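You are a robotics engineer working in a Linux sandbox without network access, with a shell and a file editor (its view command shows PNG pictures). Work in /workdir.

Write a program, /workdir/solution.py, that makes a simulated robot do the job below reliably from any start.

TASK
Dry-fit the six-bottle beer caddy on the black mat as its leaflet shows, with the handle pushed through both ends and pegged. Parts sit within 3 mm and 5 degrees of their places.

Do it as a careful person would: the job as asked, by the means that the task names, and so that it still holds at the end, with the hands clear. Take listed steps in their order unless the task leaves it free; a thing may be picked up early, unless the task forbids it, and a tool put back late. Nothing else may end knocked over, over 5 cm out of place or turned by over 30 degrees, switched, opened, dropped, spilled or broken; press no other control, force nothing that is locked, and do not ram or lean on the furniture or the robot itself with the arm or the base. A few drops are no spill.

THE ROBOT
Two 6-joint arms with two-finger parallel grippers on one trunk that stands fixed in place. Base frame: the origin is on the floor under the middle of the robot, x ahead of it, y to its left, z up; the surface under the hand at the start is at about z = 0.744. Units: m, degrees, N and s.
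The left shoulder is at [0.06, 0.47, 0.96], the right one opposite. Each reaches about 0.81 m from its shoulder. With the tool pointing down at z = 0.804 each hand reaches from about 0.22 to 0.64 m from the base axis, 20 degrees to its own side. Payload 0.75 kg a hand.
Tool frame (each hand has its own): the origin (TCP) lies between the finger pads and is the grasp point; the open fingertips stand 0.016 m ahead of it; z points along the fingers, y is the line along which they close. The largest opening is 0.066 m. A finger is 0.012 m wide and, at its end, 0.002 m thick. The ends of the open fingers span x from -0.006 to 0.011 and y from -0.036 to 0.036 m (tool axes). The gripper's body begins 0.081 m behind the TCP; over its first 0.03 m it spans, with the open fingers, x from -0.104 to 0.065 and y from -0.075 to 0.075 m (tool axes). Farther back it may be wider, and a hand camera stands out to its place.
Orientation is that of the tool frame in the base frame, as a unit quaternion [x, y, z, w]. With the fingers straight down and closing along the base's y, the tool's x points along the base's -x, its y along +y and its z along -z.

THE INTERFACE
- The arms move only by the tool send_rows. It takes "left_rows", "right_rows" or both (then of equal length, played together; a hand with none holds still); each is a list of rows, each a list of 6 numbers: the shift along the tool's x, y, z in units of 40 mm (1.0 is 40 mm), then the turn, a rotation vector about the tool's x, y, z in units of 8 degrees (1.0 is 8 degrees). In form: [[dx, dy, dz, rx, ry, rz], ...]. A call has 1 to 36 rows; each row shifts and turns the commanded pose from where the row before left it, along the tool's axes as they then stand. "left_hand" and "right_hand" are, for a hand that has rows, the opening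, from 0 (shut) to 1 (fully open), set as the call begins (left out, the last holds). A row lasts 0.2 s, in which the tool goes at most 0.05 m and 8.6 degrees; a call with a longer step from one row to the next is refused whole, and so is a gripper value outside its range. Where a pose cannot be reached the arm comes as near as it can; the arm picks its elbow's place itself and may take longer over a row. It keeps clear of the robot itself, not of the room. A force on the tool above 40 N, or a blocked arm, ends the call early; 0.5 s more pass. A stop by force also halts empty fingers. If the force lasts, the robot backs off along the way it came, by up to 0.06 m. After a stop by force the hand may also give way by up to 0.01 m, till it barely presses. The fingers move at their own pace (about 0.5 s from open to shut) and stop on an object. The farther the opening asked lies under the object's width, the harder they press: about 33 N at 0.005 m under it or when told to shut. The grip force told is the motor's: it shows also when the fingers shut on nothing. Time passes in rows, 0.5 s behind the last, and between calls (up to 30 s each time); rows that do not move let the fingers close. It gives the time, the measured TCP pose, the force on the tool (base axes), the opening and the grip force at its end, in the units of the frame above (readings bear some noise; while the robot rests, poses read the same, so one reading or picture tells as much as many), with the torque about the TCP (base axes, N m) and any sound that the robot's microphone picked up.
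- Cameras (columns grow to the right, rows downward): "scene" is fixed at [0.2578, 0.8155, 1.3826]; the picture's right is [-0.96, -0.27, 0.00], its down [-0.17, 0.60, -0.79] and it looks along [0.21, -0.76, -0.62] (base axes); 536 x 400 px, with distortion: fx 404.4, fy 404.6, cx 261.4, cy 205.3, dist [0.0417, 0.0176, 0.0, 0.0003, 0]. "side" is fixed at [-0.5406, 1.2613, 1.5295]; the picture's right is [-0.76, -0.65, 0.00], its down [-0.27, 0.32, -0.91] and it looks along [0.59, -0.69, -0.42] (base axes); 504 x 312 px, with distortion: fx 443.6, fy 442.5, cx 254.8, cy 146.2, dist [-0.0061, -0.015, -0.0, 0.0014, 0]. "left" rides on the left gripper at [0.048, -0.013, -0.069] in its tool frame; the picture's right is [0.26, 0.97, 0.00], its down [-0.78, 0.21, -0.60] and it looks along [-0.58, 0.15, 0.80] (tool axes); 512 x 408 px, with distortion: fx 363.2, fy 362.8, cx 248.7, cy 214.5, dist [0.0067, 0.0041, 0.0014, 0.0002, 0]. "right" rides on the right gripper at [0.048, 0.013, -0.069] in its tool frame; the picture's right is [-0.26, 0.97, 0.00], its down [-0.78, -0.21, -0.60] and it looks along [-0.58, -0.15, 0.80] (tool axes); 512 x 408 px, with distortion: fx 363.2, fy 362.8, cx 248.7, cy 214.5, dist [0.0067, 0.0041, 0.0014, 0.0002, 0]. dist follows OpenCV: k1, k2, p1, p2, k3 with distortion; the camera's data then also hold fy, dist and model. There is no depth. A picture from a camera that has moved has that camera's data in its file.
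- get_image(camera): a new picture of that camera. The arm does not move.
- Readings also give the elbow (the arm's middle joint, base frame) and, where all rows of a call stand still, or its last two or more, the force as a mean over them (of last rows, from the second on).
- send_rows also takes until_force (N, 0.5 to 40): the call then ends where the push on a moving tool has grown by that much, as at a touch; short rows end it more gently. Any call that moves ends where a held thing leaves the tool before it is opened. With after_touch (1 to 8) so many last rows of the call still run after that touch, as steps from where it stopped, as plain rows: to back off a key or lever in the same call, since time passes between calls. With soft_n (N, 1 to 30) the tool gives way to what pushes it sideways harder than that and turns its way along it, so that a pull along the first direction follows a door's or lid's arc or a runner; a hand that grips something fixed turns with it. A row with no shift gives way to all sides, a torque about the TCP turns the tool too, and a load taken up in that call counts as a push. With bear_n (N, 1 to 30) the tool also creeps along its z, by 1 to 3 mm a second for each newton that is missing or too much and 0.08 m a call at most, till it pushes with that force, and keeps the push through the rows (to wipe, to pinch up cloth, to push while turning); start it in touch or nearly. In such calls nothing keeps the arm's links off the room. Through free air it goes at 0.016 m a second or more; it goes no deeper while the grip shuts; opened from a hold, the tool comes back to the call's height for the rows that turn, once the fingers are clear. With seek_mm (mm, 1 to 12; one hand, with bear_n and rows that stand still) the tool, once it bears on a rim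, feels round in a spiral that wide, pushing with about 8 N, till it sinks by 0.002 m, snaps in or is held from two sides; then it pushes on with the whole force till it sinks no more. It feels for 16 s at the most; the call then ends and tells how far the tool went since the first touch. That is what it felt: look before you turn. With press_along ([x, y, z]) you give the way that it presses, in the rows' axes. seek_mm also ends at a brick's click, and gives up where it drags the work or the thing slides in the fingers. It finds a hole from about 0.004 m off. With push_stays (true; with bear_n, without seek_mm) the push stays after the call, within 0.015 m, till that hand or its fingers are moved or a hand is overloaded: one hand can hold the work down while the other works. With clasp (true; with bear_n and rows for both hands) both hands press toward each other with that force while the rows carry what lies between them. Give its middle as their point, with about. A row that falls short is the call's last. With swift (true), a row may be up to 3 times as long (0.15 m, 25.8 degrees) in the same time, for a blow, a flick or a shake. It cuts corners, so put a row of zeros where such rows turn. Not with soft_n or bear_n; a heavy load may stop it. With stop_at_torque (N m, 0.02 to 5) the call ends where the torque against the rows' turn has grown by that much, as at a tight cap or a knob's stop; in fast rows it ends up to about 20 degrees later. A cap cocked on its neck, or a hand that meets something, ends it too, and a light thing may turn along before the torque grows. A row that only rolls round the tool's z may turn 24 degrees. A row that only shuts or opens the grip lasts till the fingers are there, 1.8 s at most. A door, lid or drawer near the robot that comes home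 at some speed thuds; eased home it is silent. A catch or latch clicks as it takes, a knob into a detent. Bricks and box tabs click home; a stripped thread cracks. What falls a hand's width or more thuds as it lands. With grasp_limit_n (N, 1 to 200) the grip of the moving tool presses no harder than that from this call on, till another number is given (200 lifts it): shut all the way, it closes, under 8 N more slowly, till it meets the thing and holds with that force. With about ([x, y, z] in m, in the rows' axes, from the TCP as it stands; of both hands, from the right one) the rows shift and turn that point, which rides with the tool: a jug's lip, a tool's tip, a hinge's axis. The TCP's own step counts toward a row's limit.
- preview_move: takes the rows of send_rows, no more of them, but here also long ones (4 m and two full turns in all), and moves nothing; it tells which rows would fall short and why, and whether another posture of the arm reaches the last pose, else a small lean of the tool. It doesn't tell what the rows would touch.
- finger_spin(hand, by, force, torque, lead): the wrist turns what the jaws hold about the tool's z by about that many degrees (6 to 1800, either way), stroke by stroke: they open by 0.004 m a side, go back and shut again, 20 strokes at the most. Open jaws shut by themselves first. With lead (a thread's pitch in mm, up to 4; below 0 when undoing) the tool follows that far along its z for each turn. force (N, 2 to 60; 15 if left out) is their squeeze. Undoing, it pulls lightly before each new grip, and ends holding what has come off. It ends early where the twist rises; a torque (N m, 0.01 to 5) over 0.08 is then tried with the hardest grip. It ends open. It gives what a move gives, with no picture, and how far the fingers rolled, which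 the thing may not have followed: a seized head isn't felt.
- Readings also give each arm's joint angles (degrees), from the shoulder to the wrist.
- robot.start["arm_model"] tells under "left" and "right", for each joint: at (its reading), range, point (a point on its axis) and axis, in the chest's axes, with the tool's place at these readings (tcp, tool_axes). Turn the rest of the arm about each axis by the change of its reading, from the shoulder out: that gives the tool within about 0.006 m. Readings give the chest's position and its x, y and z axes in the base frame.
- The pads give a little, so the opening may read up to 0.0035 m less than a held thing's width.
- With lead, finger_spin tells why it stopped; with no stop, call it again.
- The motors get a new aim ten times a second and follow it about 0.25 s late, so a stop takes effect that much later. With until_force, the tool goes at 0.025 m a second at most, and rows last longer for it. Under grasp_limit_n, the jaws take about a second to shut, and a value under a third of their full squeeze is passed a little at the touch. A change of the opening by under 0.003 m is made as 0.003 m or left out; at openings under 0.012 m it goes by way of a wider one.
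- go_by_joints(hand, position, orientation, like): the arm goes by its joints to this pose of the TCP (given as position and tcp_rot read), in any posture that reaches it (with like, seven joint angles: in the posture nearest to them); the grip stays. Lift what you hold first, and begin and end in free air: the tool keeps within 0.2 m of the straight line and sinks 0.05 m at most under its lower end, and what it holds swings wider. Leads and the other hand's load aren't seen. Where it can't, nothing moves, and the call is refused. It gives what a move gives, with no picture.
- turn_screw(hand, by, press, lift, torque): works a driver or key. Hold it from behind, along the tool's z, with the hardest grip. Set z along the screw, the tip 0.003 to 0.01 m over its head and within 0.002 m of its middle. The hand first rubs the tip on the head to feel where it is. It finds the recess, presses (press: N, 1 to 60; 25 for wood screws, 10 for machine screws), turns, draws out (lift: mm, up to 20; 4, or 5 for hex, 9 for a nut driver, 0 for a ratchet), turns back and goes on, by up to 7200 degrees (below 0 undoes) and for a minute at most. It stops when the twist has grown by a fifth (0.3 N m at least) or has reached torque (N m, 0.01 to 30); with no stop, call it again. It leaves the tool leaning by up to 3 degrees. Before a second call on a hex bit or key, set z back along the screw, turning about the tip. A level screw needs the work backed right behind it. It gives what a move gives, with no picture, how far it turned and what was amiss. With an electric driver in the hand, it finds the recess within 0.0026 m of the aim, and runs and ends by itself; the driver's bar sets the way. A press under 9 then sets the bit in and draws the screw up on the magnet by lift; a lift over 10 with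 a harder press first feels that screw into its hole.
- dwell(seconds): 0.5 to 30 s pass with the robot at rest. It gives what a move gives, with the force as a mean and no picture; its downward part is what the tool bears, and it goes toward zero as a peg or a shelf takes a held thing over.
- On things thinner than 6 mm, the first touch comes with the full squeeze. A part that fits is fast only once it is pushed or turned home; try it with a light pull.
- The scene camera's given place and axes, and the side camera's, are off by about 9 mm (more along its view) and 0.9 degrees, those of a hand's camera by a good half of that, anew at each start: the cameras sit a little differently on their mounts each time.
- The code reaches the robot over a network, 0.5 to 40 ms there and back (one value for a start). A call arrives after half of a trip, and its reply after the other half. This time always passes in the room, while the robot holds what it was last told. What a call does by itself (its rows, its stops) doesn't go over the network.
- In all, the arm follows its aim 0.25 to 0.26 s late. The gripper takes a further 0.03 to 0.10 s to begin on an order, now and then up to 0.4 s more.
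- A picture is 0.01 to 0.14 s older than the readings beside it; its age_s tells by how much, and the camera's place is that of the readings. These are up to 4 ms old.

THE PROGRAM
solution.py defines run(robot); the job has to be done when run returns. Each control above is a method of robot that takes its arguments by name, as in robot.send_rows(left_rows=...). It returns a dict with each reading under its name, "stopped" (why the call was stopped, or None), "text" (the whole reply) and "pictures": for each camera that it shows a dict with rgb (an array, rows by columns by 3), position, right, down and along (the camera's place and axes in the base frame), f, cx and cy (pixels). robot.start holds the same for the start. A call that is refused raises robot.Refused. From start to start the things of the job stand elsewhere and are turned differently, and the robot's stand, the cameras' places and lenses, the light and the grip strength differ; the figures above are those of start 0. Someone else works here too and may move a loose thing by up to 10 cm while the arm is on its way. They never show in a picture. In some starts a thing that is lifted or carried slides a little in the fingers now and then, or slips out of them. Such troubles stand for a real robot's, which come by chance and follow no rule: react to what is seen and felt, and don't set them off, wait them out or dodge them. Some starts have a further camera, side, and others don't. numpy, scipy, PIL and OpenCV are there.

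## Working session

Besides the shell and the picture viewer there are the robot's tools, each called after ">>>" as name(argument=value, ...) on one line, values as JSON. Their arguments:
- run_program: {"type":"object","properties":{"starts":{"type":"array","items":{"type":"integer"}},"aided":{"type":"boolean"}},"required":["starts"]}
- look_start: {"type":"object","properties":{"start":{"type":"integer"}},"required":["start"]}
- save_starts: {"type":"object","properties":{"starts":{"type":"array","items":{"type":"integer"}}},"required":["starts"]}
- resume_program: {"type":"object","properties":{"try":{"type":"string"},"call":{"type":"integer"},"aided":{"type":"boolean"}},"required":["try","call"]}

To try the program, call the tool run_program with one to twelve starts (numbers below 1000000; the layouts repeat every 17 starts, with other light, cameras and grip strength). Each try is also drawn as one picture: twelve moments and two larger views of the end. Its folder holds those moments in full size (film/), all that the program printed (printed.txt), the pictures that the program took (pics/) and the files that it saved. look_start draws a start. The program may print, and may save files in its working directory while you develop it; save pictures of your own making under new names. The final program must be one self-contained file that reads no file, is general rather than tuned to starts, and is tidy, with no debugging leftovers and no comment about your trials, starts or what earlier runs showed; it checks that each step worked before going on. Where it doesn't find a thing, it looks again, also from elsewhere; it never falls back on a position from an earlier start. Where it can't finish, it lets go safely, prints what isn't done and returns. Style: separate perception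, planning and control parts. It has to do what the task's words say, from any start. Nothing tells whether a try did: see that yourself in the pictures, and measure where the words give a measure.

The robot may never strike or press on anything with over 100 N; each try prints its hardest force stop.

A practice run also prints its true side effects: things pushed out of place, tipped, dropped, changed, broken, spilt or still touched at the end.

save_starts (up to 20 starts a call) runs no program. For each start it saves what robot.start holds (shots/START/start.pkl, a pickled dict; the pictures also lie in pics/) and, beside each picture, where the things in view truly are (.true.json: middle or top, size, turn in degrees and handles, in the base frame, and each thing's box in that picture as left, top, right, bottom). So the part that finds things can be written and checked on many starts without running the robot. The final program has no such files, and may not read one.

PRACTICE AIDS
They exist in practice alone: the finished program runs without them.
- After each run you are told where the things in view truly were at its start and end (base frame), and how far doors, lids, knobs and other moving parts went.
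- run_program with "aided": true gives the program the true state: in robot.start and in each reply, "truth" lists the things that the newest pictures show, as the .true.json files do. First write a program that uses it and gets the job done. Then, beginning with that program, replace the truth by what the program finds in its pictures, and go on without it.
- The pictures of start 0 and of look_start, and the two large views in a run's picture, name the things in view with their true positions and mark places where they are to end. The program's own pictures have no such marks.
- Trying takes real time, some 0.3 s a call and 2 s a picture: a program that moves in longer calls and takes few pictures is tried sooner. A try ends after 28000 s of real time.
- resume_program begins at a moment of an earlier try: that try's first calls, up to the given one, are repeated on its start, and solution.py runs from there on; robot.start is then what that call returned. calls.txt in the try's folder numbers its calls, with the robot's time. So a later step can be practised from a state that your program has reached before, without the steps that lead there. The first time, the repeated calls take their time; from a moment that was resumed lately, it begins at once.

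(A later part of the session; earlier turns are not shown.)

>>> run_program(starts=[7,13])

```text
start 7: the program ran to its end; ended at 1030 s after 609 calls; force stops 0; side effects: cad slat00 is still touched; picture: runs/020_start7/film.png
truly, at the start (base frame, m): caddy floor middle [0.552, -0.002, 0.751], turned -90.0 degrees; end panel middle [0.505, -0.332, 0.874], turned 0.0 degrees; pale slat middle [0.419, 0.395, 0.763], turned 0.0 degrees; red slat middle [0.419, 0.226, 0.763], turned 0.0 degrees; pale slat middle [0.419, 0.311, 0.763], turned 0.0 degrees; top rail middle [0.35, -0.002, 0.757], turned -90.0 degrees; short divider middle [0.505, -0.207, 0.781], turned 0.0 degrees; handle peg middle [0.588, 0.36, 0.77], turned -61.0 degrees; end panel middle [0.505, -0.396, 0.874], turned 0.0 degrees; pale slat middle [0.419, 0.353, 0.763], turned 0.0 degrees; red slat middle [0.419, 0.185, 0.763], turned 0.0 degrees; pale slat middle [0.419, 0.269, 0.763], turned 0.0 degrees; top rail middle [0.412, -0.002, 0.757], turned -90.0 degrees; short divider middle [0.505, -0.267, 0.781], turned 0.0 degrees; handle peg middle [0.635, 0.262, 0.766], turned -172.0 degrees; long divider middle [0.335, -0.293, 0.786], turned -90.0 degrees
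truly, at the end (base frame, m): caddy floor middle [0.558, -0.001, 0.751], turned -91.0 degrees; end panel middle [0.557, -0.113, 0.872], turned -1.0 degrees; pale slat middle [0.635, 0.003, 0.91], turned 89.0 degrees; red slat middle [0.482, 0.0, 0.811], turned 89.0 degrees; pale slat middle [0.634, -0.002, 0.811], turned 89.0 degrees; top rail middle [0.35, -0.002, 0.757], turned -90.0 degrees; short divider middle [0.558, -0.037, 0.795], turned -1.0 degrees; handle peg middle [0.588, 0.36, 0.77], turned -61.0 degrees; end panel middle [0.56, 0.111, 0.872], turned 179.0 degrees; pale slat middle [0.482, 0.0, 0.785], turned 89.0 degrees; red slat middle [0.634, -0.002, 0.837], turned 89.0 degrees; pale slat middle [0.634, -0.002, 0.785], turned 89.0 degrees; top rail middle [0.412, -0.002, 0.757], turned -90.0 degrees; short divider middle [0.559, 0.035, 0.795], turned 180.0 degrees; handle peg middle [0.635, 0.262, 0.766], turned -172.0 degrees; long divider middle [0.559, -0.001, 0.792], turned -91.0 degrees
Trouble: no way was found to bring the end panel into its place
Trouble: the pale slat does not sit in its place
Trouble: no way was found to bring the pale slat into its place
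Trouble: no way was found to bring the pale slat into its place
Trouble: no way was found to bring the pale slat into its place
Trouble: the pale slat does not go in
Trouble: the pale slat does not go in
Trouble: the pale slat does not go in
Traceback (most recent call last):
  File "solution.py", line 3117, in run
    J.run()
    ~~~~~^^
  File "solution.py", line 2982, in run
    self.persist(*step)
    ~~~~~~~~~~~~^^^^^^^
  File "solution.py", line 3115, in traced
    return persist(J,*step)
  File "solution.py", line 2864, in persist
    return step(*arguments)
  File "solution.py", line 2943, in fill
    handling.run()
    ~~~~~~~~~~~~^^
  File "solution.py", line 2815, in run
    holds = self.planner.plan()
  File "solution.py", line 3024, in g
    try: r=f(self,*a,**k)
           ~^^^^^^^^^^^^^
  File "solution.py", line 2106, in plan
    self.expected = min(hold.cost for each in lasts.values() for hold in each.values())
                    ~~~^^^^^^^^^^^^^^^^^^^^^^^^^^^^^^^^^^^^^^^^^^^^^^^^^^^^^^^^^^^^^^^^
ValueError: min() iterable argument is empty
calls 609 wait 407 total 521

start 13: the program ran to its end; ended at 1358 s after 774 calls; force stops 2, the hardest at 40 N; side effects: none; picture: runs/020_start13/film.png
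truly, at the start (base frame, m): caddy floor middle [0.547, -0.004, 0.751], turned -94.0 degrees; end panel middle [0.505, -0.332, 0.874], turned 0.0 degrees; pale slat middle [0.539, 0.438, 0.748], turned -17.0 degrees; red slat middle [0.417, 0.227, 0.763], turned 0.0 degrees; pale slat middle [0.419, 0.311, 0.763], turned 0.0 degrees; top rail middle [0.35, -0.002, 0.757], turned -90.0 degrees; short divider middle [0.505, -0.207, 0.781], turned 0.0 degrees; handle peg middle [0.58, 0.33, 0.77], turned -52.0 degrees; end panel middle [0.505, -0.396, 0.874], turned 0.0 degrees; pale slat middle [0.419, 0.353, 0.763], turned 0.0 degrees; red slat middle [0.419, 0.185, 0.763], turned 0.0 degrees; pale slat middle [0.419, 0.269, 0.763], turned 0.0 degrees; top rail middle [0.402, 0.003, 0.757], turned -88.0 degrees; short divider middle [0.505, -0.267, 0.781], turned 0.0 degrees; handle peg middle [0.59, 0.212, 0.772], turned -90.0 degrees; long divider middle [0.335, -0.293, 0.786], turned -90.0 degrees
truly, at the end (base frame, m): caddy floor middle [0.562, -0.022, 0.751], turned -100.0 degrees; end panel middle [0.541, -0.132, 0.872], turned -10.0 degrees; pale slat middle [0.487, -0.009, 0.837], turned 80.0 degrees; red slat middle [0.487, -0.009, 0.811], turned 80.0 degrees; pale slat middle [0.487, -0.008, 0.785], turned 79.0 degrees; top rail middle [0.478, -0.007, 0.855], turned -101.0 degrees; short divider middle [0.555, -0.058, 0.795], turned -10.0 degrees; handle peg middle [0.58, 0.33, 0.77], turned -52.0 degrees; end panel middle [0.582, 0.088, 0.872], turned 170.0 degrees; pale slat middle [0.636, -0.036, 0.837], turned 80.0 degrees; red slat middle [0.636, -0.036, 0.811], turned 79.0 degrees; pale slat middle [0.636, -0.036, 0.785], turned -101.0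 degrees; top rail middle [0.644, -0.037, 0.855], turned -100.0 degrees; short divider middle [0.568, 0.013, 0.795], turned -10.0 degrees; handle peg middle [0.59, 0.212, 0.772], turned -90.0 degrees; long divider middle [0.561, -0.023, 0.792], turned 80.0 degrees
Trouble: the left arm was stopped: stopped in row 3 (left hand): the force on the tool passed its limit at 40 N (the readings are from after the stop); the commanded pose is now the measured one
Trouble: the red slat does not go in
Trouble: the red slat does not go in
Trouble: the pale slat does not go in
Trouble: the handle is not where it was
Trouble: the fingers missed the handle
Trouble: the handle is not where it was
Trouble: the handle is not where it was
Trouble: the handle is not where it was
Trouble: the handle is not where it was
Trouble: the handle does not go in
Trouble: the handle or the caddy is not seen where it should be
Trouble: the handle is not where it was
Trouble: the handle is not where it was
Giving up: too many tries have failed
Not done: one handle is not fitted; one peg is not fitted; one peg is not fitted
calls 774 wait 551 total 697
```

```bash
cd /workdir && cat src/a_math.py src/bb_robot.py src/bc_kit.py
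```

```text
from contextlib import contextmanager, suppress
from functools import cached_property

import cv2
import numpy as np
from scipy.spatial import cKDTree
from scipy.spatial.transform import Rotation

MM = 0.001
DEG = np.pi / 180
HANDS = ("left", "right")
EX, EY, EZ = np.eye(3)


# ---------------------------------------------------------------- rigid motions

def rot(vector):
    return cv2.Rodrigues(np.asarray(vector, float))[0]


def rotvec(matrix):
    return Rotation.from_matrix(matrix[..., :3, :3]).as_rotvec()


def spin(axis, angles):
    """Turns about one of the three axes."""
    i, j = (axis + 1) % 3, (axis + 2) % 3
    out = np.zeros(np.shape(angles) + (3, 3))
    out[..., axis, axis] = 1
    out[..., i, i] = out[..., j, j] = np.cos(angles)
    out[..., j, i] = np.sin(angles)
    out[..., i, j] = -out[..., j, i]
    return out


def rx(angles):
    return spin(0, angles)


def ry(angles):
    return spin(1, angles)


def rz(angles):
    return spin(2, angles)


def frame(turn=np.eye(3), place=(0, 0, 0)):
    pose = np.zeros(np.broadcast_shapes(np.shape(turn)[:-2], np.shape(place)[:-1]) + (4, 4))
    pose[..., :3, :3], pose[..., :3, 3], pose[..., 3, 3] = turn, place, 1
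    return pose


def shift(x=0.0, y=0.0, z=0.0):
    return frame(place=(x, y, z))


def inv(pose):
    back = np.swapaxes(pose[..., :3, :3], -1, -2)
    return frame(back, -(back @ pose[..., :3, 3:])[..., 0])


def apply(pose, points):
    return np.asarray(points) @ pose[:3, :3].T + pose[:3, 3]


def local(pose, points):
    return (np.asarray(points) - pose[:3, 3]) @ pose[:3, :3]


def unit(v):
    v = np.asarray(v, float)
    return v / np.maximum(np.linalg.norm(v, axis=-1, keepdims=True), 1e-12)


def norm(v):
    return np.linalg.norm(v, axis=-1)


def skew(v):
    return np.array([[0, -v[2], v[1]], [v[2], 0, -v[0]], [-v[1], v[0], 0]])


def twist(step):
    """The pose of a small step (shift, rotation vector)."""
    return frame(rot(step[3:]), step[:3])


def gap(a, b):
    """The step (shift, rotation vector), in a's axes, that leads from pose a to pose b."""
    d = inv(a) @ b
    return np.r_[d[:3, 3], rotvec(d)]


def blend(a, b, share):
    return a @ twist(gap(a, b) * share)


def about(point, turn):
    """The motion that turns space about a point."""
    return frame(turn, point - turn @ point)


def adjoint(pose):
    """Carries a small step from the axes of a pose into those of its parent."""
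    out = np.zeros((6, 6))
    out[:3, :3] = out[3:, 3:] = pose[:3, :3]
    out[:3, 3:] = skew(pose[:3, 3]) @ pose[:3, :3]
    return out


def moved(poses, offset):
    """Poses shifted by an offset in their parent's axes."""
    return frame(place=offset) @ poses


def grid(*values):
    """Every combination of the values, as one flat array for each."""
    return [column.ravel() for column in np.meshgrid(*values, indexing="ij")]


def heading(pose):
    return np.arctan2(pose[1, 0], pose[0, 0])


# ---------------------------------------------------------------- the robot

FULL_OPEN, EMPTY = 66 * MM, 1.2 * MM
PAD = np.array([3.5, 0, 11]) * MM  # the middle of the patch with which the fingers hold, in the tool's axes
FINGER_ROOTS = {side: Boxes.spanning((-30, 28, *sorted([side * 4, side * 27]), -72, -36)) for side in (1, -1)}


def finger_shape(side):
    """One finger, with the inner edge of its tip at y = 0."""
    def flanks(z):
        return -1.3 - 0.38 * (16 - z), 8.55 + 0.185 * (16 - z)

    def faces(x, z):
        return side * 0.1085 * (16 - z), side * (1.15 + 0.438 * (16 - z) + 0.18 * (x - 3.2))

    def section(x0, x1, z):
        return [(x, faces(x, z)[k], z) for x, k in ((x0, 0), (x1, 0), (x1, 1), (x0, 1))]

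    apex, root = -1.6, -36
    (a0, b0), (a1, b1), (a2, b2) = flanks(16), flanks(apex), flanks(root)
    levels = [16, 11, 5, -3, -17, root]
    slices = [(*flanks(z0), *sorted([faces(0, z1)[0], faces(flanks(z0)[1], z0)[1]]), z0, z1)
              for z1, z0 in zip(levels, levels[1:])]
    shape = Shape([Taper(section(a0, b0, 16), section(a1, b1, apex)),
                   Taper(section(a1, 2, apex), section(a2, a2 + 2 - a1, root)),
                   Taper(section(2, b1, apex), section(b2 + 2 - b1, b2, root))],
                  boxes=Boxes.join([Boxes.spanning(*slices), FINGER_ROOTS[side]]))
    z = shape.edges[:, :2, 2]
    outer = (np.ptp(z, axis=1) > MM) | (z[:, 0] > 0.01)
    shape.edges, shape.soft = shape.edges[outer], shape.soft[outer]
    return shape


FINGERS = {side: finger_shape(side) for side in (1, -1)}


class Linkage:
    """The geometry of one arm. Joint angles are six numbers, or rows of them."""

    UPPER, FOREARM, HAND = np.array([0.0595, 0, 0.3]), 0.3, 0.1997
    LIMITS = np.array([[-110, 110], [-95, 68], [20, 165], [-168, 168], [14, 121], [-168, 168]]) * DEG
    LINKS = [Boxes.spanning((-30, 30, -50, 50, -30, 310), (0, 85, -55, 55, 270, 330)),
             Boxes.spanning((-30, 30, -50, 50, -25, 90), (-30, 30, -32, 32, 90, 200), (-30, 30, -42, 42, 200, 320)),
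             Boxes.spanning((-30, 55, -36, 36, -20, 45))]

    def __init__(self, name):
        side = 1 if name == "left" else -1
        self.shoulder = np.array([0.06, 0.47 * side, 0.96])
        self.signs = np.array([-side, 1, 1, -side, 1, -side], float)
        self.palm = Boxes.spanning((-30, 30, -75, 75, -102, -72), (-27, 27, -36, 36, -160, -102),
                                   (25, 66, *sorted([-side * 1, -side * 25]), -95, -67),
                                   (-105, -57, -23, 23, -137, -81), (-60, -25, -20, 20, -150, -100))

    def frames(self, q):
        """The poses of the upper arm, the forearm, the wrist and the tool."""
        q = np.moveaxis(q * self.signs, -1, 0)
        upper = rz(q[0]) @ ry(q[1])
        elbow = self.shoulder + upper @ self.UPPER
        fore = upper @ ry(q[2])
        middle = elbow + fore[..., 2] * self.FOREARM
        wrist = fore @ rz(q[3]) @ ry(q[4])
        return (frame(upper, self.shoulder), frame(fore, elbow), frame(wrist, middle),
                frame(wrist @ rz(q[5]), middle + wrist[..., 2] * self.HAND))

    def tool(self, q):
        return self.frames(q)[3]

    def screws(self, q):
        """What a turn of each joint does to the tool: columns of shift and turn about the base's origin."""
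        upper, fore, wrist, _ = self.frames(q)
        axes = np.array([EZ, upper[:3, 1], fore[:3, 1], fore[:3, 2], wrist[:3, 1], wrist[:3, 2]]) * self.signs[:, None]
        points = np.array([link[:3, 3] for link in (upper, upper, fore, wrist, wrist, wrist)])
        return np.vstack([np.cross(points, axes).T, axes.T])

    def loads(self, q):
        """The torques that the arm's weight puts on its joints."""
        upper, fore, wrist, tool = self.frames(q)
        masses = [(2, 0.79, apply(upper, [0.02, 0, 0.2])), (3, 0.73, apply(fore, [0, 0, 0.185])),
                  (5, 0.12, apply(wrist, [0, 0, 0.045])), (6, 0.84, apply(tool, [-0.012, 0, -0.105]))]
        screws = self.screws(q)
        return sum(-9.81 * mass * (np.arange(6) < borne) * (np.r_[EZ, np.cross(point, EZ)] @ screws)
                   for borne, mass, point in masses)

    def joints(self, tools):
        """The joint angles for tool poses, with the elbow up; out of reach, those of the stretched arm."""
        wrist = tools[..., :3, 3] - tools[..., :3, 2] * self.HAND - self.shoulder
        upper, kink = norm(self.UPPER), np.arctan2(self.UPPER[0], self.UPPER[2])
        bend = np.arccos(np.clip((norm(wrist) ** 2 - upper ** 2 - self.FOREARM ** 2) / (2 * upper * self.FOREARM), -1, 1))
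        swing = np.arctan2(wrist[..., 1], wrist[..., 0])
        lean = (np.arctan2(norm(wrist[..., :2]), wrist[..., 2])
                - np.arctan2(self.FOREARM * np.sin(bend), upper + self.FOREARM * np.cos(bend)))
        rest = np.swapaxes(rz(swing) @ ry(lean + bend), -1, -2) @ tools[..., :3, :3]
        return np.stack([swing, lean - kink, bend + kink, np.arctan2(rest[..., 1, 2], rest[..., 0, 2]),
                         np.arccos(np.clip(rest[..., 2, 2], -1, 1)),
                         np.arctan2(rest[..., 2, 1], -rest[..., 2, 0])], -1) * self.signs

    def leeway(self, q):
        """How far the joints are from the nearest of their limits; negative beyond."""
        return np.minimum(q - self.LIMITS[:, 0], self.LIMITS[:, 1] - q).min(-1)

    def hand(self, opening):
        """The gripper's boxes, in the tool's axes."""
        return Boxes.join([self.palm.grown(2 * MM), *[FINGERS[side].boxes.at(shift(y=side * opening / 2)) for side in FINGERS]])

    def links(self, q):
        return Boxes.join([boxes.at(pose) for boxes, pose in zip(self.LINKS, self.frames(q))])


TRUNK = Boxes.spanning((-300, 188, -620, 620, 700, 836), (-260, -140, -60, 60, 836, 1700), (-200, 40, -110, 110, 1450, 1700),
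                       (-30, 150, 380, 560, 836, 915), (-30, 150, -560, -380, 836, 915))


# ---------------------------------------------------------------- the kit and its bench

QUARTER = rz(90 * DEG)
TURNS_Z = [np.eye(4), frame(rz(np.pi))]
TURNS_XZ = TURNS_Z + [frame(rx(np.pi)), frame(ry(np.pi))]
MORTISE, CROSSING, SLOT, POST, BORE = 112, 35.85, 76.1, 84.5, 127.2  # mm from the floor's middle


class Kind:
    """One sort of part: its solid, the turns that leave it unchanged, and its places in the floor's axes."""

    def __init__(self, name, shape, twins, places, red=False):
        self.name, self.shape, self.twins, self.places, self.red = name, shape, np.array(twins), places, red
        volumes = np.prod(2 * shape.boxes.halves, 1)
        self.weight, self.centre = 9.81 * 560 * volumes.sum(), volumes @ shape.boxes.poses[:, :3, 3] / volumes.sum()


def placed(turn, x, y, z):
    return frame(turn, np.array([x, y, z]) * MM)


def floor_kind():
    inner, outer = MORTISE - 6.4, MORTISE + 6.4
    mortises = [oblong(s * inner, s * outer, -40.5, 40.5) for s in (1, -1)]
    with_groove = mirrored([(inner, -3.4), (inner, -40.5), (outer, -40.5), (outer, 40.5), (inner, 40.5), (inner, 3.4)])
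    outline = oblong(-132, 132, -95, 95)
    shape = Shape([Prism("xyz", outline, -18, -6, mortises), Prism("xyz", outline, -6, 0, [with_groove])],
                  boxes=Boxes.spanning((-inner, inner, -40.5, 40.5, -18, 0), (-132, 132, 40.5, 95, -18, 0), (-132, 132, -95, -40.5, -18, 0),
                                       (outer, 132, -40.5, 40.5, -18, 0), (-132, -outer, -40.5, 40.5, -18, 0)))
    return Kind("floor", shape, TURNS_Z, [])


def panel_kind():
    half = [(38, -16), (40, -14), (40, 0), (95, 0), (95, 90), (89.4, 90), (89.4, 103), (87.4, 105), (81.6, 105),
            (79.6, 103), (79.6, 12), (72.6, 12), (72.6, 88.5), (71.1, 90), (63.7, 90), (63.7, 106), (27.8, 206.8),
            (27.3, 222.5), (21.2, 235), (8, 240)]
    side = Boxes.join([Boxes.spanning((79.6, 89.4, -6, 6, 90, 105)),
                       Boxes.spanning((-30, 0, -6, 6, 0, 107)).at(placed(ry(-np.arctan2(35.9, 100.8)), 63.7, 0, 106))])
    boxes = Boxes.join([Boxes.spanning((-40, 40, -6, 6, -16, 0), (-95, 95, -6, 6, 0, 90), (-63.7, 63.7, -6, 6, 90, 106),
                                       (-27.8, 27.8, -6, 6, 106, 240)), *[side.at(turn) for turn in TURNS_Z]])
    shape = Shape([Prism("xzy", mirrored(half), -6, 6, [oblong(-9.7, 9.7, 207.1, 226.6)])], boxes=boxes)
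    return Kind("end panel", shape, TURNS_Z, [placed(QUARTER, s * MORTISE, 0, 0) for s in (1, -1)])


def long_divider_kind():
    outer, inner = CROSSING + 3.45, CROSSING - 3.45
    half = [(102, 0), (105, 3), (105, 76), (outer + 2, 76), (outer, 74), (outer, 41), (inner, 41), (inner, 74),
            (inner - 2, 76)]
    return Kind("long divider", Shape([Prism("xzy", mirrored(half), -3, 3)]), TURNS_Z, [placed(np.eye(3), 0, 0, -6)])


def short_divider_kind():
    half = [(3.5, 35.5), (3.5, 2), (5.5, 0), (67.5, 0), (67.5, 70)]
    return Kind("short divider", Shape([Prism("xzy", mirrored(half), -3, 3)]), TURNS_Z,
                [placed(QUARTER, s * CROSSING, 0, 0) for s in (1, -1)])


def slat_kind(name, heights, red):
    shape = Shape([Prism("xyz", mirrored([(105.2, -6), (105.2, -2.9), (124, -2.9), (124, 2.9), (105.2, 2.9), (105.2, 6)]), -13, 13)],
                  boxes=Boxes.spanning((-105.2, 105.2, -6, 6, -13, 13), (-124, 124, -2.9, 2.9, -13, 13)))
    return Kind(name, shape, TURNS_XZ, [placed(np.eye(3), 0, s * SLOT, z) for z in heights for s in (1, -1)], red)


def rail_kind():
    holes = [oblong(s * MORTISE - 6.7, s * MORTISE + 6.7, -5.6, 5.6) for s in (1, -1)]
    return Kind("top rail", Shape([Prism("xyz", oblong(-130, 130, -16, 16), -5.5, 5.5, holes)]), TURNS_XZ,
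                [placed(np.eye(3), 0, s * POST, 95.5) for s in (1, -1)])


def handle_kind():
    section = mirrored([(8.3, -9), (9, -8.3), (9, 8.3), (8.3, 9)])
    rims = [ring_mark(s * BORE, 0, z, 4.5) for s in (1, -1) for z in (9, -9)]
    return Kind("handle", Shape([Prism("yzx", section, -147.3, 147.3)], rims, rounded=True), TURNS_XZ,
                [placed(np.eye(3), 0, 0, 216.1)])


def peg_kind():
    shape = Shape([Prism("xyz", circle(0, 0, 7.5), 0, 25), Prism("xyz", circle(0, 0, 4), -26, 0)])
    return Kind("peg", shape, [frame(rz(k * 15 * DEG)) for k in range(24)],
                [placed(np.eye(3), s * BORE, 0, 225.1) for s in (1, -1)], red=True)


FLOOR, PANEL, LONG, SHORT = floor_kind(), panel_kind(), long_divider_kind(), short_divider_kind()
PALE, RED = slat_kind("pale slat", (25, 77), False), slat_kind("red slat", (51,), True)
RAIL, HANDLE, PEG = rail_kind(), handle_kind(), peg_kind()

# The bench's axes: the origin on the table under the mat's middle, x away from the robot, y to the left.
TABLE_HEIGHT = 0.74
MAT = Shape([block(-108.5, 108.5, -154.5, 154.5, 0, 2)])
ON_MAT = placed(QUARTER.T, 0, 0, 20)
NOTCHES = 187.2 + 42.1 * np.arange(6)


def racks():
    """The plates and racks that are screwed to the bench."""
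    walls = np.r_[171, np.c_[NOTCHES - 6.6, NOTCHES + 6.6].ravel(), 413]
    comb = [(171, 4), *[(y, z) for a, b in walls.reshape(-1, 2) for y, z in ((a, 10), (a, 19.5), (b, 19.5), (b, 10))][1:-1],
            (413, 4)]
    spans = [(-223.5, -203.4), (-63.2, -43.2)]
    teeth = Boxes.spanning(*[(*span, a, b, 4, 19.5) for span in spans for a, b in walls.reshape(-1, 2)])
    slats = [block(-268, 62, 165, 418, 0, 4), block(26.3, 63, 190.3, 297.7, 4, 25)]
    rails = [block(-273, -119, -140, 140, 0, 4), *[block(-271, -122, s * 75, s * 85, 4, 12) for s in (1, -1)]]
    boards = [block(-266.5, 68, -416, -165, 0, 4),
              *[block(-101, 9, a, b, 4, 21.6) for a, b in ((-201.3, -183), (-261.3, -208.7), (-323, -268.7), (-386.8, -336.6), (-413, -400.2))],
              *[block(-217 + t * 3.7, -217 + t * 15.3, -290.5 + s * 59.5, -290.5 + s * 80, 4, 28) for s in (1, -1) for t in (1, -1)]]
    holes = [ring_mark(44.6, y, 25, 5) for y in (216, 272.2)]
    return [Shape(slats + [Prism("yzx", comb, *span) for span in spans], holes, boxes=Boxes.join([teeth, Shape(slats).boxes])),
            Shape(rails), Shape(boards)]


RACKS = racks()
# Each part in its rack, with its play there along and across (mm) and in turn (degrees).
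RACKED = [(FLOOR, ON_MAT, (6, 6, 2.5)), *[(PANEL, placed(np.eye(3), -47, y, 22), (2, 0.7, 0.3)) for y in (-330.3, -393.8)],
          (LONG, placed(QUARTER, -217, -290.7, 8), (5, 0.5, 0.3)),
          *[(SHORT, placed(np.eye(3), -47, y, 6), (4, 0.7, 0.3)) for y in (-205.3, -265.3)],
          *[(RED if k < 2 else PALE, placed(np.eye(3), -133, y, 23), (7, 0.6, 0.3)) for k, y in enumerate(NOTCHES)],
          *[(RAIL, placed(QUARTER, x, 0, 17.5), (6, 5, 2.5)) for x in (-140, -202)],
          (HANDLE, placed(QUARTER, -260, -10, 21), (15, 6, 2.5))]
# The table, the wall, the leaflet and the neighbours' things, none of which may be touched.
TABLE = Boxes.spanning((-310, 500, -1500, 1500, -60, 0))
TABLE_TOP = Shape([block(-307, 330, -1500, 1500, -40, 0)])
STRAYS = Boxes.spanning((-310, 330, -432, 600, 0, 65))  # where a part may lie while it is not known where
SURROUNDINGS = Boxes.join([
    Boxes.spanning((330, 500, -1500, 1500, 0, 1200), (-310, 330, -1100, -432, 0, 45), (-310, 330, 600, 1500, 0, 140),
                   (130, 330, -1100, -470, 0, 260)),
    Boxes.spanning((0, 120, -50, 400, 0, 295)).at(placed(ry(28 * DEG), 128, 0, 0))])
```

```bash
cd /workdir && cat src/h_fit.py src/g_space.py
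```

```text
# ---------------------------------------------------------------- planning: how each part goes in

def offset(point, place, turn=(0, 0, 0)):
    """A turn (degrees) about a point of a part, and then a shift (both mm)."""
    return moved(about(np.array(point) * MM, rot(np.array(turn) * DEG)), np.array(place) * MM)


class Stage:
    """One stroke of a fitting: the part's poses, as offsets from its seat, on the way into one support."""

    def __init__(self, mate, tolerance, path, slack, way=-EZ):
        """tolerance: of the first pose, or None where the joint guides; slack: how short (mm) the stroke may end."""
        self.mate, self.tolerance, self.path, self.slack, self.way = mate, tolerance, path, slack * MM, way


class Fitting:
    """One manner of putting a part into its place."""

    def __init__(self, world, place, mates, entry, stages, cost=0.0, end=0):
        """mates: (support, point of the joint in the seated part's axes); stages: a function of the wiggle (mm);
        end: the end of the part that the hand should keep away from."""
        self.world, self.place, self.entry, self.stages, self.cost, self.end = world, place, entry, stages, cost, end
        self.mates = [(support, np.array(point) * MM) for support, point in mates]

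    def seat(self, mate=0):
        """The part's pose when it sits in its supports as these stand."""
        nominal = self.world.floor.pose @ self.place
        points = np.array([point for _, point in self.mates])
        sockets = np.array([local(nominal, apply(support.pose @ inv(support.place) @ self.place, point))
                            for support, point in self.mates])
        turn = rot(np.cross(unit(points[-1] - points[0]), unit(sockets[-1] - sockets[0])))
        return nominal @ frame(turn, sockets[mate] - turn @ points[mate])

    def outline(self):
        """The part's poses from the entry on, without the wiggles."""
        poses = [self.entry]
        for pose in (pose for stage in self.stages(0) for pose in (stage.path[0], stage.path[-1])):
            count = int(norm(gap(poses[-1], pose) / spread(35, 15)) + 0.9)
            poses += [blend(poses[-1], pose, (k + 1) / count) for k in range(count)]
        return self.seat() @ np.array([*poses[:-1], pose])

    def way_to(self, pose):
        """The outline from the entry to a pose that lies about on it, and how far off that is (1 is just tolerable)."""
        outline = self.outline()
        distances = [norm(gap(each, pose) / spread(30, 25)) for each in outline]
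        return np.array([*outline[:max(np.argmin(distances), 1)], pose]), min(distances)


def panel_fittings(world, place):
    tip = (0, 0, -16)

    def stages(wiggle):
        lean = (2.5, 0, 0)
        strokes = [(0, 0, 21), (0, 0, 14.5), (0, wiggle, 13.5), (0, -wiggle, 12.5), (0, 0, 9)]
        path = [offset(tip, stroke, lean) for stroke in strokes]
        return [Stage(0, spread((1, 0.35, 2), (1, 1, 0.3)), path, 4),
                Stage(0, None, [path[-1], offset(tip, (0, 0, 6)), offset(tip, (0, 0, -2))], 4)]

    return [Fitting(world, place, [(world.floor, tip)], offset(tip, (0, 0, 45)), stages)]


def long_divider_fittings(world, place):
    """It passes between the end panels askew, and may lean toward the robot until it stands in the groove."""
    foot = (0, 0, 0)

    def fitting(lean, skew_):
        def pose(across, up, turn=0):
            dip = 105 * abs(np.sin(turn * DEG)) * np.sin(lean * DEG)
            return offset(foot, (0, across, up + dip), (lean, 0, 0)) @ frame(rz(turn * DEG))

        def stages(wiggle):
            path = [pose(0, 12, skew_ / 5), pose(0, 11), pose(0, 4.5), pose(wiggle, 3.5), pose(-wiggle, 2.5), pose(0, 0)]
            return [Stage(0, spread((0.6, 0.5, 2), (2, 0.4, 0.4)), path, 5)]

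        return Fitting(world, place, [(world.floor, foot)], pose(0, 25, skew_), stages, lean / 10)

    return [fitting(lean, skew_) for lean in (0, 8, 14, 19, 24) for skew_ in (42, -42)]


def short_divider_fittings(world, place):
    top = (0, 0, 70)

    def stages(wiggle):
        strokes = [(0, 0, 75), (0, 0, 67), (wiggle / 2, wiggle / 2, 66), (-wiggle / 2, -wiggle / 2, 65), (0, 0, 58)]
        path = [offset(top, stroke) for stroke in strokes]
        return [Stage(0, spread((0.8, 0.8, 2), 0.7), path, 6), Stage(0, None, [path[-1], offset(top, (0, 0, -2))], 4)]

    return [Fitting(world, place, [(world.fitted(LONG)[0], top)], offset(top, (0, 0, 100)), stages)]


def panel_mates(world, place, end, height):
    """The joints with both end panels, the one at the given end first."""
    panels = sorted(world.fitted(PANEL), key=lambda panel: -end * panel.place[0, 3])
    return [(panel, (side * MORTISE, 0, height - place[2, 3] / MM)) for panel, side in zip(panels, (end, -end))]


def spanning(end, height, along, first, second, across=0):
    """The offset of a part between the panels whose ends are so much (mm) above the height."""
    return offset((0, 0, 0), (along, across, height + (first + second) / 2), (0, end * (first - second) / (2 * MORTISE) / -DEG, 0))


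def slat_fittings(world, place):
    """One shoulder goes in first and leans its panel outward a little, which makes room for the other.

    The tenons are then laid against the posts, which lead them into the slots. Where the hand cannot follow, it slides down."""
    lift, outward = 118 - place[2, 3] / MM, np.sign(place[1, 3])

    def fitting(end, drop):
        def stages(wiggle):
            strokes = [(-3, -0.7, 5, 14), (-3, -0.7, -10, 6), (0.5 + wiggle, -0.4, -10, 5), (0.5 + wiggle, -0.4, -10, -6),
                       (-0.5, wiggle, -11, -8), (-0.5, wiggle, -21, -17), (-0.5, wiggle / 2, -26, -21)]
            path = [spanning(end, lift, end * along, first, second, outward * across) for along, across, first, second in strokes]
            lowering = [Stage(0, None, [path[-1], shift(z=(drop - 1) * MM)], 4)] if drop < lift - 26 else []
            return [Stage(0, spread((0.7, 0.7, 2), (1, 0.5, 0.25)), path, 4), *lowering]

        return Fitting(world, place, panel_mates(world, place, end, 100), spanning(end, lift, 0, 25, 30), stages, drop / 15, end)

    return [fitting(end, drop) for end in (1, -1) for drop in (*range(0, int(lift) - 30, 22), lift - 26)]


def rail_fittings(world, place):
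    def fitting(end):
        def stages(wiggle):
            first = [(0, 4, 17), (0, -1.5, 12), (wiggle, -2.5, 11), (-wiggle, -3.5, 10), (0, -7, 6)]
            second = [(0, -7, 5), (0, -8, -1.5), (wiggle, -9, -2.5), (-wiggle, -9, -3.5), (0, -11, -9), (0, -16, -16)]
            return [Stage(mate, spread((0.35, 0.8, 2), (1, 0.5, 0.25)),
                          [spanning(end, 15, end * along, a, b) for along, a, b in strokes], 4)
                    for mate, strokes in enumerate((first, second))]

        return Fitting(world, place, panel_mates(world, place, end, 105), spanning(end, 15, 0, 25, 35), stages, end=end)

    return [fitting(end) for end in (1, -1)]


def handle_fittings(world, place):
    def fitting(end):
        def pose(reached, across=0, up=0):
            return offset((0, 0, 0), (end * (reached - 147.3), across, up + 0.75))

        def stages(wiggle):
            def through(mate, face):
                strokes = [(-5, 0, 0), (1.5, 0, 0), (2, wiggle, wiggle), (2.5, -wiggle, wiggle), (3, -wiggle, -wiggle),
                           (3.5, wiggle, -wiggle), (4, 0, 0), (9, 0, 0)]
                return Stage(mate, spread((2, 0.35, 0.35), 0.6), [pose(face + a, b, c) for a, b, c in strokes], 4, end * EX)

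            return [through(0, -118), Stage(0, None, [pose(-109), pose(90)], 8, end * EX), through(1, 106),
                    Stage(1, None, [pose(115), pose(147.3)], 0.9, end * EX)]

        return Fitting(world, place, panel_mates(world, place, -end, 216.1), pose(-150), stages, end=end)

    return [fitting(end) for end in (1, -1)]


def peg_fittings(world, place):
    tip = (0, 0, -26)

    def fitting(drop):
        def stages(wiggle):
            strokes = [(0, 0, 30), (0, 0, 24.5), (wiggle, 0, 24), (0, wiggle, 23.5), (-wiggle, 0, 23), (0, -wiggle, 22.5),
                       (0, 0, 22), (0, 0, 17)]
            path = [offset(tip, stroke) for stroke in strokes]
            return [Stage(0, spread((0.3, 0.3, 2), (1.5, 1.5, 30)), path, 4), Stage(0, None, [path[-1], shift(z=drop * MM)], 4)]

        return Fitting(world, place, [(world.fitted(HANDLE)[0], tip)], offset(tip, (0, 0, 55)), stages, drop / 15)

    return [fitting(drop) for drop in (1, 8, 15)]


# The leaflet's steps after the floor: a kind, its fittings, and which of its places are filled, the far ones first.
STEPS = [(PANEL, panel_fittings, (0, 1)), (LONG, long_divider_fittings, (0,)), (SHORT, short_divider_fittings, (0, 1)),
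         (PALE, slat_fittings, (0, 1)), (RED, slat_fittings, (0, 1)), (PALE, slat_fittings, (2, 3)),
         (RAIL, rail_fittings, (0, 1)), (HANDLE, handle_fittings, (0,)), (PEG, peg_fittings, (0, 1))]


# ---------------------------------------------------------------- planning: free space and ways through it

class Trouble(Exception):
    """A step did not work out."""


class NoWay(Trouble):
    """No plan was found, and nothing has moved."""


class Space:
    """What one arm, with what it carries, has to keep clear of."""

    SWEEP = np.array([0.65, 0.65, 0.5, 0.22, 0.3, 0.16])  # about how far each joint moves the hand, m per radian
    SAFE = 25 * MM

    def __init__(self, world, hand, opening=None, load=None, ignored=(), others=None):
        """load: (part, its pose in the tool's axes); others: boxes in the place of the other arm."""
        self.linkage = hand.linkage
        self.gripper = hand.linkage.hand(hand.opening if opening is None else opening)
        self.load = load and load[0].shape.boxes.at(load[1])
        self.sweep = self.SWEEP + (norm(self.load.poses[:, :3, 3]) + norm(self.load.halves)).max() * 0.6 if load else self.SWEEP
        ignored = [*ignored, load and load[0]]
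        things = [body.boxes.grown(world.slack(body)) for body in world.present() if body not in ignored]
        bench = Boxes.join([TABLE, SURROUNDINGS.grown(5 * MM), *[STRAYS] * world.searching]).at(world.bench.pose)
        self.obstacles = Boxes.join([TRUNK, bench, *things, *([self.arm_of(world.other(hand))] if others is None else others)])

    @staticmethod
    def arm_of(hand, q=None, opening=None, margin=8 * MM):
        q = hand.q if q is None else q
        gripper = hand.linkage.hand(hand.opening if opening is None else opening)
        return Boxes.join([hand.linkage.links(q).grown(margin), gripper.at(hand.linkage.tool(q)).grown(margin)])

    def clearance(self, q, enough=SAFE):
        """The least gap that the arm and its load keep; -1 beyond the joints' limits."""
        upper, fore, wrist, tool = self.linkage.frames(q)
        upper, fore, wrist = (boxes.at(pose) for boxes, pose in zip(Linkage.LINKS, (upper, fore, wrist)))
        carried = Boxes.join([self.gripper, self.load] if self.load else [self.gripper]).at(tool)
        out = np.minimum(Boxes.join([fore, wrist, carried]).clearance(self.obstacles, enough), carried.clearance(upper, enough))
        if self.load:
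            out = np.minimum(out, self.load.at(tool).clearance(fore, enough))
        return np.where(self.linkage.leeway(q) < 0, -1, out)

    def reach(self, tools, enough=SAFE):
        """For rows of tool poses that follow each other: the joint angles, and the least clearance of each row."""
        q = self.linkage.joints(tools)
        good = np.all(self.linkage.leeway(q) > 0, -1) & np.all(np.abs(np.diff(q, axis=-2)) < 40 * DEG, (-1, -2))
        clear = np.full(good.shape, -1.0)
        if good.any():
            clear[good] = self.clearance(q[good], enough).min(-1)
        return q, clear

    def length(self, a, b):
        return norm((b - a) * self.sweep)

    def route(self, start, goal, patience=1500):
        """Corners of a free way in joint space. Near its ends the way may be as narrow as they are."""
        ends = np.array([start, goal])
        floors = np.minimum(self.clearance(ends), self.SAFE)
        if floors[1] < 0:
            raise NoWay("the goal is not free")
        floors = floors - 0.3 * np.abs(floors) - 0.2 * MM
        rng = np.random.default_rng(0)

        def free_part(a, b):
            """The last free point on the line from a to b."""
            line = np.linspace(a, b, int(self.length(a, b) / 0.012) + 2)[1:]
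            needed = np.minimum((floors + 0.12 * self.length(line[:, None], ends)).min(1), self.SAFE)
            for first in range(0, len(line), 24):
                blocked = np.flatnonzero(self.clearance(line[first:first + 24]) < needed[first:first + 24])
                if len(blocked):
                    return line[first + blocked[0] - 3] if first + blocked[0] >= 3 else a
            return b

        def joined(a, b):
            return np.array_equal(free_part(a, b), b)

        def escape(end):
            """A point up from an end, or back along its fingers."""
            tool = self.linkage.tool(end)
            away = unit(rng.uniform(0, 1) * EZ - rng.uniform(0, 1) * tool[:3, 2] + rng.normal(0, 0.25, 3))
            return self.linkage.joints(moved(tool, away * rng.uniform(0.03, 0.2)))

        if joined(start, goal):
            return [start, goal]
        trees = [[(end, None)] for end in ends]

        def grow(tree, aim):
            near = int(np.argmin(self.length(np.array([node for node, _ in tree]), aim)))
            new = free_part(tree[near][0], aim)
            if not np.array_equal(new, tree[near][0]):
                tree.append((new, near))
            return np.array_equal(new, aim)

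        def branch(tree):
            nodes, k = [], len(tree) - 1
            while k is not None:
                nodes.append(tree[k][0])
                k = tree[k][1]
            return nodes

        for turn in range(patience):
            side = turn % 2
            if turn < 8 or rng.random() < 0.4:
                aim = escape(trees[side][rng.integers(len(trees[side]))][0])
            else:
                aim = start + (goal - start) * rng.random() + rng.normal(0, min(0.25 + turn / 150, 1), 6) * [0.6, 0.6, 0.6, 1, 1, 1]
            size = len(trees[side])
            grow(trees[side], np.clip(aim, *(self.linkage.LIMITS + [0.01, -0.01]).T))
            if len(trees[side]) > size and grow(trees[1 - side], trees[side][-1][0]):
                return self.shortened(branch(trees[0])[::-1] + branch(trees[1])[1:], joined, rng)
        raise NoWay("no free way was found")

    def shortened(self, corners, joined, rng):
        for turn in range(16):
            k = 0
            while turn % 5 == 0 and k < len(corners) - 2:
                if joined(corners[k], corners[k + 2]):
                    del corners[k + 1]
                else:
                    k += 1
            if len(corners) > 2:
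                k = rng.integers(1, len(corners) - 1)
                cut = corners[k] + (corners[k + rng.choice([-1, 1])] - corners[k]) * rng.uniform(0.2, 0.7)
                if joined(corners[k - 1], cut) and joined(cut, corners[k + 1]):
                    corners[k] = cut
        return corners

    def paced(self, corners):
        """Joint angles for each row along a way: slowly where it is narrow, with a rest at each corner."""
        rows = []
        for a, b in zip(corners, corners[1:]):
            line = np.linspace(a, b, int(self.length(a, b) / 0.01) + 3)
            tools = self.linkage.tool(line)
            pace = np.clip(self.clearance(line, 0.05)[1:] * 0.9, 0.012, 0.044)
            turned = norm(rotvec(inv(tools[:-1]) @ tools[1:]))
            time_at = np.r_[0, np.cumsum(np.maximum(norm(np.diff(tools[:, :3, 3], axis=0)) / pace, turned / (8 * DEG)) + 1e-6)]
            shares = np.interp(np.linspace(0, time_at[-1], int(time_at[-1]) + 2)[1:], time_at, np.linspace(0, 1, len(line)))
            rows += [a + (b - a) * share for share in (*shares, 1)]
        return np.array(rows)
```

```bash
cd /workdir && cat src/m_work.py
```

```text
# ---------------------------------------------------------------- control: taking, handing over and fitting a part

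class Handling:
    """Brings one part into one place."""

    SLIDE = spread((0.7, 0.2, 0.7), (0.4, 1.2, 0.4))  # how a part may shift between the pads when it is pushed

    def __init__(self, crew, part, place=None, fittings=()):
        self.crew, self.world, self.part, self.place = crew, crew.world, part, place
        self.planner = Planner(crew.world, part, fittings)

    @property
    def pads(self):
        return self.part.parent.pose @ frame(place=PAD)

    def look(self, hand):
        return self.crew.look(hand.name, self.part)

    def way_off(self, hand, grip, width):
        """A straight way of the fingers off the part, as tool poses in its axes, and how wide they can open on it."""
        pose, others = self.part.pose, [Space.arm_of(self.world.other(hand), margin=0)]
        lines, _ = self.planner.exits(self.planner.space(hand, width, others), (pose @ grip)[None], grip[None], Planner.GRACE)
        tools = np.array([pose @ grip, *lines[0]])
        widths = width + np.array([0, 6, 12, 20]) * MM
        room = np.array([(self.planner.space(hand, each, others).clearance(hand.linkage.joints(tools), 8 * MM).min(),
                          hand.linkage.hand(each + SPARE).at(tools).clearance(self.part.boxes, 3 * MM).min()) for each in widths])
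        return inv(pose) @ lines[0], widths[np.all(room >= room[0] - 0.5 * MM, 1)][-1] + SPARE

    def approach(self, hold):
        """Brings the open hand before the part and looks. Gives the way in, or None if the part is not where that led."""
        part, hand = self.part, hold.hand
        line, opening = self.way_off(hand, hold.grip, hold.width)
        aim = part.pose @ hold.grip
        q = hand.linkage.joints(part.pose @ line[-1])
        wide = self.crew.space(hand, FULL_OPEN, []).clearance(q) > 15 * MM
        self.crew.go(hand, q, FULL_OPEN if wide else opening, np.array([aim, part.pose @ line[1]]))
        part.trust[:] = 0.5
        self.look(hand)
        if part.trust[0] < 0.5 or part.sureness < 0:
            raise Trouble(f"the {part.kind.name} is not where it was")
        space = self.planner.space(hand, hold.width)
        free = space.reach(part.pose @ np.array([hold.grip, *line]), MM)[1] > -2 * Planner.GRACE
        return (line, opening) if free and norm(gap(aim, part.pose @ hold.grip) / spread(20, 15)) < 1 else None

    def take(self, hold):
        """Shuts a hand on the part, wherever that rests or is held. Tells whether the plan still held."""
        part, hand, drive = self.part, hold.hand, self.crew.drives[hold.hand]
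        way = self.approach(hold)
        if way is None:
            return False
        line, opening = way
        tools = part.pose @ line
        try:
            drive.glide(tools[-2::-1], 12 * MM, opening)
            at = part.pose @ hold.grip @ frame(place=PAD)
            if Question(self.world, part, (hand, at, spread(1.0, 1.5))).doubt() > 1:
                self.look(hand)
            drive.glide([part.pose @ hold.grip], 5 * MM)
            drive.settle(part.pose @ hold.grip, at, spread((1.5, 1, 1), 1.5), 2)
            drive.grip(0)
            if not max(hold.width - 4.5 * MM, EMPTY) < hand.opening < hold.width + 2.5 * MM:
                raise Trouble(f"the fingers missed the {part.kind.name}")
        except Trouble:
            part.trust[:] = 0
            drive.grip(opening)
            drive.glide(tools[1:], 12 * MM)
            raise
        part.attach(hand)
        part.disturb(spread((0.5, 4, 0.5), (3, 0.7, 3)), self.pads)
        misses = gap(np.eye(4), inv(self.pads) @ hand.pose @ inv(hold.grip) @ inv(part.pose) @ self.pads)
        part.constrain(hand, self.pads, misses, spread((np.inf, 0.4, np.inf), (1, np.inf, 1)))
        return True

    def pick(self, hold):
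        if self.take(hold):
            self.crew.drives[hold.hand].glide(hold.way[-2::-1] @ inv(hold.way[-1]) @ hold.hand.pose, 10 * MM)
            self.part.disturb(self.SLIDE, self.pads)

    def carry(self, pose, further=()):
        hand = self.part.parent
        self.crew.go(hand, hand.linkage.joints(pose @ inv(self.part.value)), further=[each @ inv(self.part.value) for each in further])

    def leave(self, hand, width):
        """Opens the fingers and draws them off the part."""
        line, opening = self.way_off(hand, inv(self.part.pose) @ hand.pose, width)
        self.crew.drives[hand].grip(opening)
        self.crew.drives[hand].glide(self.part.pose @ line[:3], 12 * MM)

    def hand_over(self, giver, taker):
        self.carry(taker.pose, [taker.pose])
        if self.take(taker):
            self.leave(giver.hand, giver.width)
            self.part.disturb(self.SLIDE, self.pads)

    def put_down(self):
        hand, pose = self.part.parent, self.planner.resting_place()
        self.carry(moved(pose, 0.06 * EZ))
        self.move([moved(pose, -2 * MM * EZ)], 5 * MM, free=False)
        self.part.attach(self.world.bench)
        self.part.trust[:] = 0
        self.leave(hand, hand.opening)

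    def move(self, poses, pace, free=True):
        self.crew.drives[self.part.parent].glide(np.array(poses) @ inv(self.part.value), pace, free=free)

    def question(self, fitting, stage):
        support, point = fitting.mates[stage.mate]
        at, ignored = fitting.seat(stage.mate) @ frame(place=point), np.full(3, np.inf)
        return Question(self.world, self.part, (support, at, np.r_[stage.tolerance[:3], ignored]),
                        (self.world.floor, at, np.r_[ignored, stage.tolerance[3:]]))

    def watch(self, fitting, stage, used):
        """Brings the idle hand's camera to where it will see the start of a stage best."""
        hand = self.part.parent
        start = fitting.seat(stage.mate) @ stage.path[0] @ inv(self.part.value)
        room = self.crew.sweep(hand, np.array([hand.pose, fitting.seat(stage.mate) @ stage.path[-1] @ inv(self.part.value)]))
        with supposing(self.world, hand, hand.linkage.joints(start)):
            q = self.crew.post(self.world.other(hand), self.question(fitting, stage), room, used)
        self.crew.stand(self.world.other(hand), q)

    def sight(self, fitting, stage):
        """Looks, if need be from several sides, until the part and the caddy are both plainly seen."""
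        watcher, used = self.world.other(self.part.parent), []
        for _ in range(4):
            self.watch(fitting, stage, used)
            sighting = self.look(watcher)
            seen = [sighting.evidence[self.part], sighting.total(self.world.family(self.world.floor))]
            if all(evidence.support[0] > 0.3 for evidence in seen):
                return
            used.append(sighting.camera.pose[:3, 3])
        raise Trouble(f"the {self.part.kind.name} or the caddy is not seen where it should be")

    def line_up(self, fitting, stage):
        """Brings the part to the start of a stage, as exactly as that needs."""
        hand = self.part.parent
        self.sight(fitting, stage)
        if not np.isfinite(self.planner.present_cost([fitting], np.eye(4)[None], 3 * Planner.GRACE)[0]):
            raise Trouble(f"the {self.part.kind.name} has shifted too far in the fingers")
        self.move([fitting.seat(stage.mate) @ stage.path[0]], 8 * MM)
        for eye in (self.world.other(hand), hand):
            if self.question(fitting, stage).doubt() > 1:
                self.look(eye)
        at = self.question(fitting, stage).terms[0][1]
        self.crew.drives[hand].settle(fitting.seat(stage.mate) @ stage.path[0] @ inv(self.part.value), at, stage.tolerance * 1.2)

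    def remainder(self, fitting, stage):
        """Looks how far the part has stayed short of the end of a stage, and how far it has gone astray."""
        self.part.disturb(self.SLIDE, self.pads)
        self.jostle()
        self.look(self.world.other(self.part.parent))
        points = np.array([point for _, point in fitting.mates])
        misses = points - local(fitting.seat(stage.mate), apply(self.part.pose @ inv(stage.path[-1]), points))
        return np.max(misses @ stage.way), norm(np.cross(misses, stage.way)).max()

    def stroke(self, fitting, stage):
        """Moves the part along a stage's path, and presses on where the joint guides it. Tells whether it got there."""
        guided, drive = stage.tolerance is None, self.crew.drives[self.part.parent]
        self.move(fitting.seat(stage.mate) @ np.array(stage.path[1:]), 6 * MM if guided else 2 * MM, free=False)
        short, astray = self.remainder(fitting, stage)
        for _ in range(3 * guided):
            if abs(short) > stage.slack and astray < 4 * MM:
                push = fitting.seat(stage.mate)[:3, :3] @ stage.way * np.clip(short, -5 * MM, 5 * MM)
                drive.send([moved(drive.aim, push * share) for share in (0.5, 1, 1)])
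                short, astray = self.remainder(fitting, stage)
        return short < max(stage.slack, 2 * MM) and astray < 6 * MM

    def jostle(self):
        """Allows for what a touch may have done to the caddy."""
        self.world.floor.disturb(spread((0.3, 0.3, 0), (0, 0, 0.15)))
        for part in self.world.fitted():
            if part is not self.world.floor:
                part.disturb(spread(0.1, (0.7 if part.kind is PANEL else 0.3, 0.05, 0.05)))

    def tip_up(self, hand, seat, width):
        """Leads a leaning part upright between the loosened fingers, until it stays so."""
        part, drive, beyond = self.part, self.crew.drives[hand], 0.0
        point = local(part.pose, apply(hand.pose, PAD)) * [1, 0, 1]
        for _ in range(6):
            lean = local(seat, apply(part.pose, point))[1]
            if abs(lean) < 3 * MM:
                return
            beyond -= np.sign(lean) * 2 * MM
            drive.grip(width + 7 * MM)
            drive.glide([moved(hand.pose, apply(seat, point + beyond * EY) - apply(hand.pose, PAD))], 3 * MM)
            drive.grip(width + 22 * MM)
            part.reset(seat, spread(0.5, (7, 0.3, 0.4)))
            self.look(self.world.other(hand))

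    def drag(self, hand, target):
        """Takes the floor by one end and brings that end to where it is in the target pose."""
        floor, drive = self.part, self.crew.drives[hand]
        holds = self.planner.holds(hand, self.planner.options(hand, floor.pose[None]))
        if not holds:
            return
        hold = min(holds.values(), key=lambda each: each.cost)
        end = apply(hold.grip, PAD)
        if norm((apply(floor.pose, end) - apply(target, end))[:2]) < 1.5 * MM:
            return
        if not self.take(hold):
            return
        along = np.sign(end[0]) * (apply(target, end) - apply(floor.pose, end * [-1.05, 1, 1]))
        turn = about(apply(floor.pose, end), rz(np.arctan2(along[1], along[0]) - heading(floor.pose)))
        height, tool = floor.pose[2, 3], moved(turn @ hand.pose, (apply(target, end) - apply(floor.pose, end)) * [1, 1, 0])
        drive.glide([moved(hand.pose, 5 * MM * EZ), moved(tool, 5 * MM * EZ)], 2 * MM, free=False)
        for _ in range(3):
            miss = (tool[:3, 3] - hand.pose[:3, 3]) * [1, 1, 0]
            if norm(miss) > 0.8 * MM:
                drive.send([moved(drive.aim, miss * share) for share in (0.5, 1, 1)])
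        drive.glide([tool], 2 * MM, free=False)
        floor.attach(self.world.bench)
        floor.reset(frame(rz(heading(floor.pose)), (*floor.pose[:2, 3], height)), spread((2, 2, 0.3), (0.1, 0.1, 1)))
        self.leave(hand, hold.width)
        self.crew.stand(hand, self.crew.post(hand, Question(self.world, floor, (self.world.mat, floor.pose, spread(1, 0.3)))))
        self.look(hand)

    def insert(self, fitting):
        for number in range(len(fitting.stages(0))):
            for wiggle in (2, 2.5, 3, 3.5):
                stage = fitting.stages(wiggle)[number]
                if stage.tolerance is not None:
                    self.line_up(fitting, stage)
                if self.stroke(fitting, stage):
                    break
                self.move([fitting.seat(stage.mate) @ stage.path[0]], 6 * MM, free=False)
                self.jostle()
            else:
                raise Trouble(f"the {self.part.kind.name} does not go in")

    def back_out(self, fitting):
        self.move(fitting.way_to(self.part.pose)[0][-2::-1], 6 * MM, free=False)
        self.jostle()

    def fit(self, hold):
        part, fitting, hand = self.part, hold.fitting, hold.hand
        part.relabel(inv(hold.twin))
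        outline = fitting.outline()
        self.carry(outline[0], outline[1::2])
        try:
            self.insert(fitting)
        except Trouble:
            if not part.lost:
                self.back_out(fitting)
            raise
        part.attach(self.world.floor)
        part.place, part.trust[:] = self.place, 0
        if part.kind is LONG:
            self.tip_up(hand, fitting.seat(), hold.width)
        self.leave(hand, hold.width)
        if part.kind is not HANDLE:
            part.reset(fitting.seat(), spread(0.5, (1.5, 0.3, 0.4)))
        self.jostle()
        self.look(self.world.other(hand))

    def run(self):
        for _ in range(10):
            holds = self.planner.plan()
            if self.part.parent is not holds[0].hand:
                self.pick(holds[0])
            elif len(holds) > 1:
                self.hand_over(*holds)
            else:
                return self.fit(holds[0])
        raise NoWay(f"no good grip was found on the {self.part.kind.name}")
```

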